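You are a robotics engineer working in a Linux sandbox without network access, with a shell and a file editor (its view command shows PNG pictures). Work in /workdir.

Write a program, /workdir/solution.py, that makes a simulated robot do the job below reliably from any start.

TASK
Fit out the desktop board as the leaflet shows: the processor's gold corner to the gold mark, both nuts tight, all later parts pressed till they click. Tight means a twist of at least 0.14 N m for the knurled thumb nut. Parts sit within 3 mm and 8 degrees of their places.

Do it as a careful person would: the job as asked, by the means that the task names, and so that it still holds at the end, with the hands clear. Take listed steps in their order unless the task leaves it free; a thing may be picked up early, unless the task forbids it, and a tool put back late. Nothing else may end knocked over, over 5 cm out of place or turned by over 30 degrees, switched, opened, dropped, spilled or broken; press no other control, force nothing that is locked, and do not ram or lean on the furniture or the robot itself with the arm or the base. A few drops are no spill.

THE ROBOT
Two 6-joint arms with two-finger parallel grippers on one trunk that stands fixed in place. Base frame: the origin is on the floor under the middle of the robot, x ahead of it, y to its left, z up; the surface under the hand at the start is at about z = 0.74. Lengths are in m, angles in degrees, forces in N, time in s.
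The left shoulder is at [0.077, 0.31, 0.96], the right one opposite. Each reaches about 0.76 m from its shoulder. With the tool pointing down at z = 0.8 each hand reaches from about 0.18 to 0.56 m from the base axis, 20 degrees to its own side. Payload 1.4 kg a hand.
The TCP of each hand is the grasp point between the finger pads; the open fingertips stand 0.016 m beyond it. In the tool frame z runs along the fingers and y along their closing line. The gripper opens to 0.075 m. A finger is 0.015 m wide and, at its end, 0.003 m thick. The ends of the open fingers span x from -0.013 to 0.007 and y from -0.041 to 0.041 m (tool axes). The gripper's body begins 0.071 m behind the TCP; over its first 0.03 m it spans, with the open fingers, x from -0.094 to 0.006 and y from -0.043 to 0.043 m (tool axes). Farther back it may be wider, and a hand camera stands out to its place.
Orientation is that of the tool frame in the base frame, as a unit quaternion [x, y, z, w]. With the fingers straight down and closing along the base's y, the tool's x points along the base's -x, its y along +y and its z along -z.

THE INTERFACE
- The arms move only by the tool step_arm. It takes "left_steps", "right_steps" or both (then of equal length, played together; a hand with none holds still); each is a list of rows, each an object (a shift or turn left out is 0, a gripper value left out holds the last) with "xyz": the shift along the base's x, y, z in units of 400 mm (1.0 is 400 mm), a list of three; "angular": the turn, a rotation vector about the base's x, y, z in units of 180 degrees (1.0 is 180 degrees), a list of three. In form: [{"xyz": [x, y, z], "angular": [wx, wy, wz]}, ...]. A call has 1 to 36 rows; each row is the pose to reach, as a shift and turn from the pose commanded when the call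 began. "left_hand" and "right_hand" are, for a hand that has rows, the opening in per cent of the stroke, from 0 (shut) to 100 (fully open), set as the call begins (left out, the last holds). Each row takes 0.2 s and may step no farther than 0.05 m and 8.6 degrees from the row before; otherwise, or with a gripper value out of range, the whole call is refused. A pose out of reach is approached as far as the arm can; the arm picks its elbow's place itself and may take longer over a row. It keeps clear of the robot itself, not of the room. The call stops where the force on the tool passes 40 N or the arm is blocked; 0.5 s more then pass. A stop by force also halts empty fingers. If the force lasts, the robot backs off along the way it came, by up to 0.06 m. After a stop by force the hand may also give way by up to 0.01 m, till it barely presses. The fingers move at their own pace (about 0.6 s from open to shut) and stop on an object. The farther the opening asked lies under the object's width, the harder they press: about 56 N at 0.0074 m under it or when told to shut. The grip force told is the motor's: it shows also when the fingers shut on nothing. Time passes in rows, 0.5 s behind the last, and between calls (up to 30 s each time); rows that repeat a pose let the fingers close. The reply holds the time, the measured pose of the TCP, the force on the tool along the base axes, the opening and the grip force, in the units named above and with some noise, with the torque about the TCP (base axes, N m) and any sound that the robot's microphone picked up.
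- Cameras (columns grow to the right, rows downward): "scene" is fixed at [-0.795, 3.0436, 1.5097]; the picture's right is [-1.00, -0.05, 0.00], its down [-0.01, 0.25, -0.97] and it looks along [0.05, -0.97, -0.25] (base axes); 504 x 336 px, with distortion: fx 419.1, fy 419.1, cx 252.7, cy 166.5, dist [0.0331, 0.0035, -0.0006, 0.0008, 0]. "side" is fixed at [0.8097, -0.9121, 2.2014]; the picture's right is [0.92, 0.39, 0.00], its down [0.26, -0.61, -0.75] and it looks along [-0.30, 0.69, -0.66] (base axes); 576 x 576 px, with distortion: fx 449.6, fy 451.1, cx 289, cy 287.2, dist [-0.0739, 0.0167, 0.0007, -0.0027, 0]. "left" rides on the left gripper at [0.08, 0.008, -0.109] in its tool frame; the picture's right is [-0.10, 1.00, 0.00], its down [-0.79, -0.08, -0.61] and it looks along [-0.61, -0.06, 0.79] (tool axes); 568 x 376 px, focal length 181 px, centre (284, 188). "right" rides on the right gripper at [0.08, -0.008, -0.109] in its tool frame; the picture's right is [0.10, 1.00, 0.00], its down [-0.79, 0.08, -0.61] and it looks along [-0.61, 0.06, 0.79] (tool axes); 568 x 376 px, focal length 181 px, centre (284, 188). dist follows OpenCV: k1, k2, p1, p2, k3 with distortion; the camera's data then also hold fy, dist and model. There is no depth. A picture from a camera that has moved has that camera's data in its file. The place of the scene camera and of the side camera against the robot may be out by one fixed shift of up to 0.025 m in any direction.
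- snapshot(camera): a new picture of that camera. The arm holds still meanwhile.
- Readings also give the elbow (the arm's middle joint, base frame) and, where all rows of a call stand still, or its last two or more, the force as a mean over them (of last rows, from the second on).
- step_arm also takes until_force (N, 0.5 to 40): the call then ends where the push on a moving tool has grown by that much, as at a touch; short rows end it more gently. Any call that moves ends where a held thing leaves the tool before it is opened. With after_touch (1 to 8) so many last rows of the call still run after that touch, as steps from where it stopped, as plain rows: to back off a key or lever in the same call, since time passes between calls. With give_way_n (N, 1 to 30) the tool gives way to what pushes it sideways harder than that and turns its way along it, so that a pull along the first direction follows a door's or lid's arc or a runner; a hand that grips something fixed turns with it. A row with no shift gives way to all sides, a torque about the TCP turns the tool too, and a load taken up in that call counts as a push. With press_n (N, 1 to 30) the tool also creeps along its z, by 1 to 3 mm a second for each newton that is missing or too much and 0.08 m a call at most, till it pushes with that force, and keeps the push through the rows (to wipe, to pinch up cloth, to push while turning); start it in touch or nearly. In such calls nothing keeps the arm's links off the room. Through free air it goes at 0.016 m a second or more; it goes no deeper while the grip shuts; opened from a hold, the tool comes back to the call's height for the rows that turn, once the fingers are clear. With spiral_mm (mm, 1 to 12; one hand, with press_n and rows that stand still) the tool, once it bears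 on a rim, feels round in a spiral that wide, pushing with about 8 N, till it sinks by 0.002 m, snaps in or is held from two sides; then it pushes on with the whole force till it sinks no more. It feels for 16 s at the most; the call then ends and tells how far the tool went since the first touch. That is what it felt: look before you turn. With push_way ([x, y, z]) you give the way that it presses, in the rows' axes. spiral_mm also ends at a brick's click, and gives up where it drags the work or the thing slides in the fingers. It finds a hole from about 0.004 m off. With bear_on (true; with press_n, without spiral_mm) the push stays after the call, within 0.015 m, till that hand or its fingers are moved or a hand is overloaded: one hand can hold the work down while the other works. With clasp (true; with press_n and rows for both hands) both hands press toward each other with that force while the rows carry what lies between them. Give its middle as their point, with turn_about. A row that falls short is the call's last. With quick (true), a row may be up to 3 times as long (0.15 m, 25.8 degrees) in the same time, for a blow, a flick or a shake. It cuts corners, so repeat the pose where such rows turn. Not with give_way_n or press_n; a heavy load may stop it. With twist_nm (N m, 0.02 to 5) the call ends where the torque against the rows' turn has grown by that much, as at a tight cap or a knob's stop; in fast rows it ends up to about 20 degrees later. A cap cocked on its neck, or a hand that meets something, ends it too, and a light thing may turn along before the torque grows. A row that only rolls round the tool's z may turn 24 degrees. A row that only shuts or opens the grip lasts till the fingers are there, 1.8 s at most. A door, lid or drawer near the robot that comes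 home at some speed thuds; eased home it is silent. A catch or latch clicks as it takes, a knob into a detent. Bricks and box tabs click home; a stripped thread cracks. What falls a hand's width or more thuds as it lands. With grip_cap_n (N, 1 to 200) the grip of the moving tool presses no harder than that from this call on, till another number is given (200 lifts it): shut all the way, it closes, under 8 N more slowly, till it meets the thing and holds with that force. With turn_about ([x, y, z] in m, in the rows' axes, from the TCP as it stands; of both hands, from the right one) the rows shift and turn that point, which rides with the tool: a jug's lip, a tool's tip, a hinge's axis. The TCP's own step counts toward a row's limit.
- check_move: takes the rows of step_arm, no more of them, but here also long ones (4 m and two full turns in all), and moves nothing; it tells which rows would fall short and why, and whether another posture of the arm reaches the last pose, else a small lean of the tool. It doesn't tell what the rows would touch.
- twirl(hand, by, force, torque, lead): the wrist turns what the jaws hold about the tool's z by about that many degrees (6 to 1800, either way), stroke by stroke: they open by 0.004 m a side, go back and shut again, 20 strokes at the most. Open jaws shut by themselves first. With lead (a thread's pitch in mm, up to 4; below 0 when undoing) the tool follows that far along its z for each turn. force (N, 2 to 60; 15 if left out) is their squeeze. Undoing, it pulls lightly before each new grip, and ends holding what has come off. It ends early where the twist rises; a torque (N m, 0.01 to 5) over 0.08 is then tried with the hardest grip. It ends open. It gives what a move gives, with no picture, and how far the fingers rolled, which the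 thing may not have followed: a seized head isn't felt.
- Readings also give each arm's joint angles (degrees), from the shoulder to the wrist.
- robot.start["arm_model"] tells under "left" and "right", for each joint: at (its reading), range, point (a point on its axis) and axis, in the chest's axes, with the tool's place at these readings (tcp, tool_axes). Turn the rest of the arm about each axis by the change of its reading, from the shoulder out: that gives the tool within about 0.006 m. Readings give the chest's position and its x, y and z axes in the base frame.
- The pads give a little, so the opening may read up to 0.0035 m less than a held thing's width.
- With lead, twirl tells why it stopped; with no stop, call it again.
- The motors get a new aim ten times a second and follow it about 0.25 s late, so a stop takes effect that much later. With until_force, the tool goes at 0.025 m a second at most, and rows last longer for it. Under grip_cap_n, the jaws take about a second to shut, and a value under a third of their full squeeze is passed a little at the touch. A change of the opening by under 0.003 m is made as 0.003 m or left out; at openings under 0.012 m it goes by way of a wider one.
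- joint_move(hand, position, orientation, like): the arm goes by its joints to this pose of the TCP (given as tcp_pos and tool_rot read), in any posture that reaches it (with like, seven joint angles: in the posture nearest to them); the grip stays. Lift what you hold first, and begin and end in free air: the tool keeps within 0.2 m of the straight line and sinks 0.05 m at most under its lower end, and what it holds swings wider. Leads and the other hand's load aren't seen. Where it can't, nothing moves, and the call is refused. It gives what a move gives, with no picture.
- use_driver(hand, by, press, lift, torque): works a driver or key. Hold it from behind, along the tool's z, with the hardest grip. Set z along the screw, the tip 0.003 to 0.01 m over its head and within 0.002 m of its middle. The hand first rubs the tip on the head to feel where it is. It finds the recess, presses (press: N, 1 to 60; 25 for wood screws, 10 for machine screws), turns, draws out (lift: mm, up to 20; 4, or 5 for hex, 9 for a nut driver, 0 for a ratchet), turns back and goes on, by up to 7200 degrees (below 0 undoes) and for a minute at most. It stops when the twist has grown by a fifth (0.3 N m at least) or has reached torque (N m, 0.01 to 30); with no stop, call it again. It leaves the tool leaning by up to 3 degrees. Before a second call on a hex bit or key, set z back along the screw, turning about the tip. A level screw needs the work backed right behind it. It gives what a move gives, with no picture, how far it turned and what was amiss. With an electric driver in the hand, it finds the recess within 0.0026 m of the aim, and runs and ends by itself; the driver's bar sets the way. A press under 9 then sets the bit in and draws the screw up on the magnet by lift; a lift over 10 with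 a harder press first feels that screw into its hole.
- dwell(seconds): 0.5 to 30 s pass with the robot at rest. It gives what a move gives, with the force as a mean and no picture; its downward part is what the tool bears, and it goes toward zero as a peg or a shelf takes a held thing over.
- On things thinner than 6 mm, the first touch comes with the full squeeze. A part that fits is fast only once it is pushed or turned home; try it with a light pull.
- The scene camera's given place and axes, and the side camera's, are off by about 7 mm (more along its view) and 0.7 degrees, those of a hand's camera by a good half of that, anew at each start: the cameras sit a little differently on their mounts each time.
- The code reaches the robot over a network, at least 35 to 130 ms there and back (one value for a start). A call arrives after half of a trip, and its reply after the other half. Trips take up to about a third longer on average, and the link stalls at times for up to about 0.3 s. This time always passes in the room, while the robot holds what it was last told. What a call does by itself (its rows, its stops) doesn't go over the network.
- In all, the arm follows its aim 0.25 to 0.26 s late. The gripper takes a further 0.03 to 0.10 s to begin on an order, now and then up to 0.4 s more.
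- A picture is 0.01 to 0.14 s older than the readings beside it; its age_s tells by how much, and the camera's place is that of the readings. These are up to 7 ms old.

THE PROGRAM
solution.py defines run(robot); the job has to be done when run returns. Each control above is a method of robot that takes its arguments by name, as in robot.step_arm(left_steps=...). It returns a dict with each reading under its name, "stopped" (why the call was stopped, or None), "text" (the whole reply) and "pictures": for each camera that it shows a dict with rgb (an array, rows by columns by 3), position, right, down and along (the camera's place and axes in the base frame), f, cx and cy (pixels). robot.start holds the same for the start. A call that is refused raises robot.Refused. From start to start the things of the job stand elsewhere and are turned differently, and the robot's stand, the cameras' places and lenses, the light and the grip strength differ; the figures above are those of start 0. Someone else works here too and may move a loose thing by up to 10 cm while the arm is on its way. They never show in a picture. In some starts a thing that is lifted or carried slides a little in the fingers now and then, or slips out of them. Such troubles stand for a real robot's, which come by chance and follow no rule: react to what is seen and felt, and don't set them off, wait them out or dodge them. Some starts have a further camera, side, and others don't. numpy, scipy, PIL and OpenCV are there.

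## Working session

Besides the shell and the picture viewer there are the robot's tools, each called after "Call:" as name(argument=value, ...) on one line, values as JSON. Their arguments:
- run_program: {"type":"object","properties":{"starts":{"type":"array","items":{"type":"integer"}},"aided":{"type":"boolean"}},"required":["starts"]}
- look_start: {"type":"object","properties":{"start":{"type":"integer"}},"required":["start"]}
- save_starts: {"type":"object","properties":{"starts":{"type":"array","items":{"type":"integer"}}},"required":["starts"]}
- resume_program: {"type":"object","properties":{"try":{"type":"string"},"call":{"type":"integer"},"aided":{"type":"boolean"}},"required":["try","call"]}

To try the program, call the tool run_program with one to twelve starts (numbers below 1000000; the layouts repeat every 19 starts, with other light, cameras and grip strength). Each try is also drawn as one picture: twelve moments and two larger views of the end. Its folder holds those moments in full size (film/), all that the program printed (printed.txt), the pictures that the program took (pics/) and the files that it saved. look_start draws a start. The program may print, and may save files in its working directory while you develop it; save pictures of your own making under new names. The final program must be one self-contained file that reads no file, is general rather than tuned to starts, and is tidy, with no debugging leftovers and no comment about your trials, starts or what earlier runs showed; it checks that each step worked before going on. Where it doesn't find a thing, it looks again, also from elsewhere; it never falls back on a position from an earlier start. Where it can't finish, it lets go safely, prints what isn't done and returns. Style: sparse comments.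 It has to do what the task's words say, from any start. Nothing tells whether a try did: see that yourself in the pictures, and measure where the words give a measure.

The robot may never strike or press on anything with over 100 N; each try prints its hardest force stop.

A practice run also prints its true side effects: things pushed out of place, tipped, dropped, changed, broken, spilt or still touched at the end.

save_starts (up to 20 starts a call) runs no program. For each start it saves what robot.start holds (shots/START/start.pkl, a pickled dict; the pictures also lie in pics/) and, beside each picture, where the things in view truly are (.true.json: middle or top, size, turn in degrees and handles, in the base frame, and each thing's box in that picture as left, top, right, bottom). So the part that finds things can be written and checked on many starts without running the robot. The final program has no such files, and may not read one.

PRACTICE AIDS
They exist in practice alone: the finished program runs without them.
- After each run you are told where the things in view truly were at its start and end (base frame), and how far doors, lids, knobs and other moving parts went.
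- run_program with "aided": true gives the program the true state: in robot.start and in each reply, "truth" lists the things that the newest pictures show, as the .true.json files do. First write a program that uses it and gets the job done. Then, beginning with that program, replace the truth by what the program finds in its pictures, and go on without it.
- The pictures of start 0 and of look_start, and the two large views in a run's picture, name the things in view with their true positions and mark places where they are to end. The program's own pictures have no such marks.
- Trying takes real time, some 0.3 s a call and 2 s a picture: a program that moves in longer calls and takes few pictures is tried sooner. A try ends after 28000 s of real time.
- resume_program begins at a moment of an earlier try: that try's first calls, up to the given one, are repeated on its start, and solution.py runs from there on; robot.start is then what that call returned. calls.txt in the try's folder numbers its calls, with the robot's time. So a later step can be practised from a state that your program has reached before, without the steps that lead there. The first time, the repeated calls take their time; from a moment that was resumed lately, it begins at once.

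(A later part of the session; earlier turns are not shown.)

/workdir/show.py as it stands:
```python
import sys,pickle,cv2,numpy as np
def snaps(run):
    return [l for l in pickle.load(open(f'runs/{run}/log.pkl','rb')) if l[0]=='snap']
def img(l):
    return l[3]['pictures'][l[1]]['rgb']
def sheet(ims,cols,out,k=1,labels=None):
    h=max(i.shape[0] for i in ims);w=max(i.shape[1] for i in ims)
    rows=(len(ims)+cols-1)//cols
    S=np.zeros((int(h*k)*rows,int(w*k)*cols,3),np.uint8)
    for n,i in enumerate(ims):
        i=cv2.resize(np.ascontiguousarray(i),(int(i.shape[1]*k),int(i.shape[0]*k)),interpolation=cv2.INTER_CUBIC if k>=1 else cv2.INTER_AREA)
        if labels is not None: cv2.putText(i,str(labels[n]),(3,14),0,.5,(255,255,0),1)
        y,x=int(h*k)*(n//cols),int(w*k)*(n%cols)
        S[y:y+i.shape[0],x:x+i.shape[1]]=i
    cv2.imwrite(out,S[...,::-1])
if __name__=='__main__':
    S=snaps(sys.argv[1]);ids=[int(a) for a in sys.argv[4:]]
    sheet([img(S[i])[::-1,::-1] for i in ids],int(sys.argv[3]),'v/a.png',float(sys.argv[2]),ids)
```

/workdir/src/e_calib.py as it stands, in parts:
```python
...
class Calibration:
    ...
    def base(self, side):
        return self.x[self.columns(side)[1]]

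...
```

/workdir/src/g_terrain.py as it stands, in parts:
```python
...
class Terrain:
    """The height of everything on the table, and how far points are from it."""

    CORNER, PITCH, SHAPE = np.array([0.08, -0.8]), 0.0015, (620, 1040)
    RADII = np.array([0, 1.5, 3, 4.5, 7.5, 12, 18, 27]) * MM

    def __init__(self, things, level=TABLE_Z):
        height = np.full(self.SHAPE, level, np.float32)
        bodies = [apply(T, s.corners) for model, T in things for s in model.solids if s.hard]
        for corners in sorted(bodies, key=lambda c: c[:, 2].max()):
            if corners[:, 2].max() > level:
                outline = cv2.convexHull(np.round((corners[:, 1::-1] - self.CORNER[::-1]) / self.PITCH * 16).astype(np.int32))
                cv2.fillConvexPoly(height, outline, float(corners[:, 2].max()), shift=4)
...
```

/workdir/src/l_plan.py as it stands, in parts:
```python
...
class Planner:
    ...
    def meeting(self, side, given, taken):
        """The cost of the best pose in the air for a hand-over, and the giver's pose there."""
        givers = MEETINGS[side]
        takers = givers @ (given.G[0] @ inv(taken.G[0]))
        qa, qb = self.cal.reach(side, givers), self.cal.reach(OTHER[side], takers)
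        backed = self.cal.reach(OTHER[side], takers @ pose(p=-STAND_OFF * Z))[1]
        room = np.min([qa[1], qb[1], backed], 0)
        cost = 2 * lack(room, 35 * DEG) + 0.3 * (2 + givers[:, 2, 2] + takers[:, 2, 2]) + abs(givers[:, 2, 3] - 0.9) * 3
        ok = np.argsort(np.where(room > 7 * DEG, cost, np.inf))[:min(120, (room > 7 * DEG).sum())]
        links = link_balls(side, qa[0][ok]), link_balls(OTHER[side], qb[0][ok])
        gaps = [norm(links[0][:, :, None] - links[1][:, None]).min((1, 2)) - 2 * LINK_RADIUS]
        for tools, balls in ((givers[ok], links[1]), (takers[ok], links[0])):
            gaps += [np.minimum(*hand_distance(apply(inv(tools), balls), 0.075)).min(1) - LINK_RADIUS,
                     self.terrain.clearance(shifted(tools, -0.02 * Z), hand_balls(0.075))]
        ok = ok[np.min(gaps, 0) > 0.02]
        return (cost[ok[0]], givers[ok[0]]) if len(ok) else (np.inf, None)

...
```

```bash
cd /workdir; sed -i 's/7.5, 12, 18, 27\]) \* MM/7.5, 12, 18, 24, 33, 45]) * MM/' src/g_terrain.py; sed -i 's/self.terrain.clearance(shifted(tools, -0.02 \* Z), hand_balls(0.075))\]/self.terrain.clearance(shifted(tools, -0.01 * Z), hand_balls(0.075))]/' src/l_plan.py; (python3 t59.py 8 5 > /tmp/o1 &  python3 t59.py 1 12 > /tmp/o2; wait; cat /tmp/o1 /tmp/o2)
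```

```text
[5000, 5000]
8 | proc Rx 1.1(0.5,1.1) 0s | sock Ry 0.9(0.4,0.9) 0s | cool Rx 0.2(0.2,0.2) 0s | thum Rx 0.8(0.6,0.4) 1s | thum Rx 0.8(0.6,0.4) 1s | fan Ry 0.5(0.4,0.3) 0s | squa Ly 0.9(0.4,0.8) 0s | long Ly 2.1(0.4,0.3) 0s | long Rz>y 3.8(0.4,0.3) 0s | cloc Lx 0.9(0.4,0.6) 0s | stic Rx 4.7(1.4,4.7) 0s | driv Rx 0.5(0.3,0.5) 0s | memo Ly 0.2(0.2,0.2) 0s | memo Ly 0.3(0.2,0.3) 0s | secu -- inf(inf,1.7) 0s | buzz Lx 2.2(0.5,1.2) 2s | star Ry>y 6.7(0.4,0.5) 1s | wire Ly>x 4.2(0.5,0.3) 0s | netw Lz>x 4.5(1.2,0.3) 0s | vide -- inf(inf,3.0) 0s 
5 | proc Rx 1.1(0.5,1.1) 0s | sock Ry 0.9(0.4,0.8) 0s | cool Ry 0.9(0.8,0.2) 0s | thum Rx>y 5.2(0.6,0.4) 1s | thum Ry 0.9(0.3,0.4) 1s | fan Ry 0.7(0.5,0.4) 0s | squa Ly 1.7(0.4,1.1) 0s | long Ly>x 3.5(0.4,0.3) 0s | long Rz>x 5.6(2.3,0.3) 0s | cloc Lx 2.9(1.2,2.0) 0s | stic Rx 7.0(1.4,6.9) 0s | driv Rx 1.5(0.3,1.1) 0s | memo Ly 0.3(0.2,0.3) 0s | memo Ly 0.5(0.2,0.5) 0s | secu Ry>y 12.2(0.8,2.9) 0s | buzz Rx>y 7.9(0.5,1.7) 1s | star Ry>y 8.0(0.6,1.5) 0s | wire Ly>y 5.1(0.6,1.1) 0s | netw Lz>y 6.2(1.2,1.4) 0s | vide -- inf(inf,inf) 0s 
[5000, 5000]
1 | proc Rx 1.1(0.5,1.1) 0s | sock Ry 0.8(0.4,0.8) 0s | cool Ry 0.9(0.8,0.2) 0s | thum Rx 0.4(0.4,0.4) 2s | thum -- inf(inf,0.4) 1s | fan -- inf(inf,0.4) 0s | squa Ly 4.1(0.7,1.1) 0s | long Ly 0.9(0.4,0.3) 0s | long Rz>x 4.6(0.5,0.3) 0s | cloc Ly 5.3(1.8,3.3) 0s | stic -- inf(1.4,inf) 0s | driv Rx 1.8(0.3,1.4) 0s | memo Ly 0.5(0.2,0.3) 0s | memo Ly 0.5(0.2,0.5) 0s | secu Ly>x 19.1(0.8,3.2) 0s | buzz -- inf(1.8,1.8) 0s | star -- inf(inf,2.1) 0s | wire Ly>y 5.0(0.5,1.1) 0s | netw Lz>y 7.3(1.2,1.4) 0s | vide -- inf(inf,inf) 0s 
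12 | proc Rx 1.1(0.5,1.1) 0s | sock Ry 0.8(0.4,0.8) 0s | cool Rx 0.2(0.2,0.2) 0s | thum Lx 0.4(0.4,0.4) 2s | thum Lx 0.8(0.6,0.4) 1s | fan Rx 0.4(0.4,0.3) 0s | squa Ly 0.9(0.3,0.8) 0s | long Rz>y 3.8(0.6,0.3) 0s | long Ly 1.2(0.4,0.3) 0s | cloc Lx 0.7(0.4,0.6) 0s | stic Rx 4.7(1.4,4.7) 0s | driv Rx 0.6(0.3,0.5) 0s | memo Ly 0.2(0.2,0.2) 0s | memo Ly 0.3(0.2,0.3) 0s | secu Ry>y 9.0(0.8,1.2) 0s | buzz Rx>y 7.4(0.5,1.1) 1s | star Ry>x 18.0(2.0,0.5) 0s | wire Ly>x 5.4(1.3,0.4) 0s | netw Lz>y 6.4(1.6,0.3) 0s | vide -- inf(inf,4.5) 0s 
```

```bash
cd /workdir; ls runs | tail -5; python3 - <<'EOF'
exec(open('/workdir/tools/base.py').read())
import glob
f=sorted(glob.glob('runs/018*/printed.txt'));print(f);print(open(f[0]).read()[-2500:])
EOF
```

```text
015_start17
015_start18
016_start2
017_start2
018_start2
['runs/018_start2/printed.txt']
-50 q [ 63.5 -49.9  62.5] e [ 0.9 -1.1  0.4] sh 0.84 err [-3.7 -2.3  0.5 -0.1  0.2 -0. ] F [-13.  -4.  -2.] 
-58 q [ 67.6 -58.1  66.6] e [ 0.8 -0.9  0.3] sh 0.86 err [-10.3  -6.1  -3.8  -0.3   1.2  -0.1] F [-12.  -6.  -2.] 
-62 q [ 69.3 -61.6  68.2] e [ 1.1 -1.4  0.7] sh 0.85 err [-15.2  -5.8  -5.8  -0.5   1.6   0.1] F [-11.  -4.  -1.] 
    q [ 69.4 -62.3  68.4] e [ 1.  -0.7  0.5] sh 0.87 err [-14.4  -5.3  -2.4  -0.   -0.    0.1] F [-10.  -3.  -1.] 
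-65 q [ 70.  -61.6  69. ] e [ 1.9 -4.4  1.4] sh 0.84 err [-14.   -7.1  -3.1   0.2   0.1  -0.1] F [-21.  -8.  -3.] 
    q [ 70.1 -61.6  69. ] e [ 1.8 -4.4  1.4] sh 0.84 err [-14.1  -7.2  -2.7   0.1   0.    0.1] F [-20.  -9.  -4.] 
-68 q [ 73.3 -60.7  70.9] e [ 0.1 -8.3  1. ] sh 0.82 err [-14.1  -5.2  -2.9   0.1   0.1   0.1] F [-3. -2. -5.] stopped in row 2 (right hand): the force on the tool passed its limit at 40 N (the readings are from after the stop); the commanded pose is now the measured one
    q [ 72.  -62.4  70.4] e [ 1.4 -6.6  1.6] sh 0.85 err [-13.9  -5.6  -2.    0.1   0.2   0.1] F [ 9.  3. -1.] 
-71 q [ 71.9 -61.5  70. ] e [  3.  -10.5   3.5] sh 0.80 err [-12.3  -6.8  -1.4   0.2   0.1  -0.1] F [ 0. -0. -2.] 
    q [ 72.  -61.8  69.8] e [  2.9 -10.2   3.7] sh 0.87 err [-12.1  -7.   -2.9   0.2   0.3   0. ] F [12.  5. -1.] 
-74 q [ 71.9 -61.3  69.5] e [  4.5 -13.7   5.5] sh 0.83 err [-12.7  -5.9  -1.6  -0.1   0.2  -0. ] F [ 7.  3. -3.] 
    q [ 71.8 -61.3  69.5] e [  4.6 -13.7   5.5] sh 0.82 err [-12.3  -5.9  -1.8  -0.1   0.2  -0.1] F [ 7.  3. -2.] 
-68 q [ 71.9 -62.4  70.2] e [ 1.5 -6.6  1.7] sh 0.82 err [-12.9  -7.7  -1.7  -0.1   0.1  -0.2] F [11.  4.  0.] 
    q [ 71.5 -60.7  69.6] e [ 1.9 -8.3  2.4] sh 0.80 err [-11.5  -7.3  -1.7  -0.1   0.3  -0.2] F [-2. -0. -3.] 
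-58 q [ 65.3 -53.9  65.2] e [ 0.1 -3.3 -0.1] sh 0.86 err [-0.9 -1.4  7.6  0.9 -2.6 -0.1] F [11.  5.  1.] 
```

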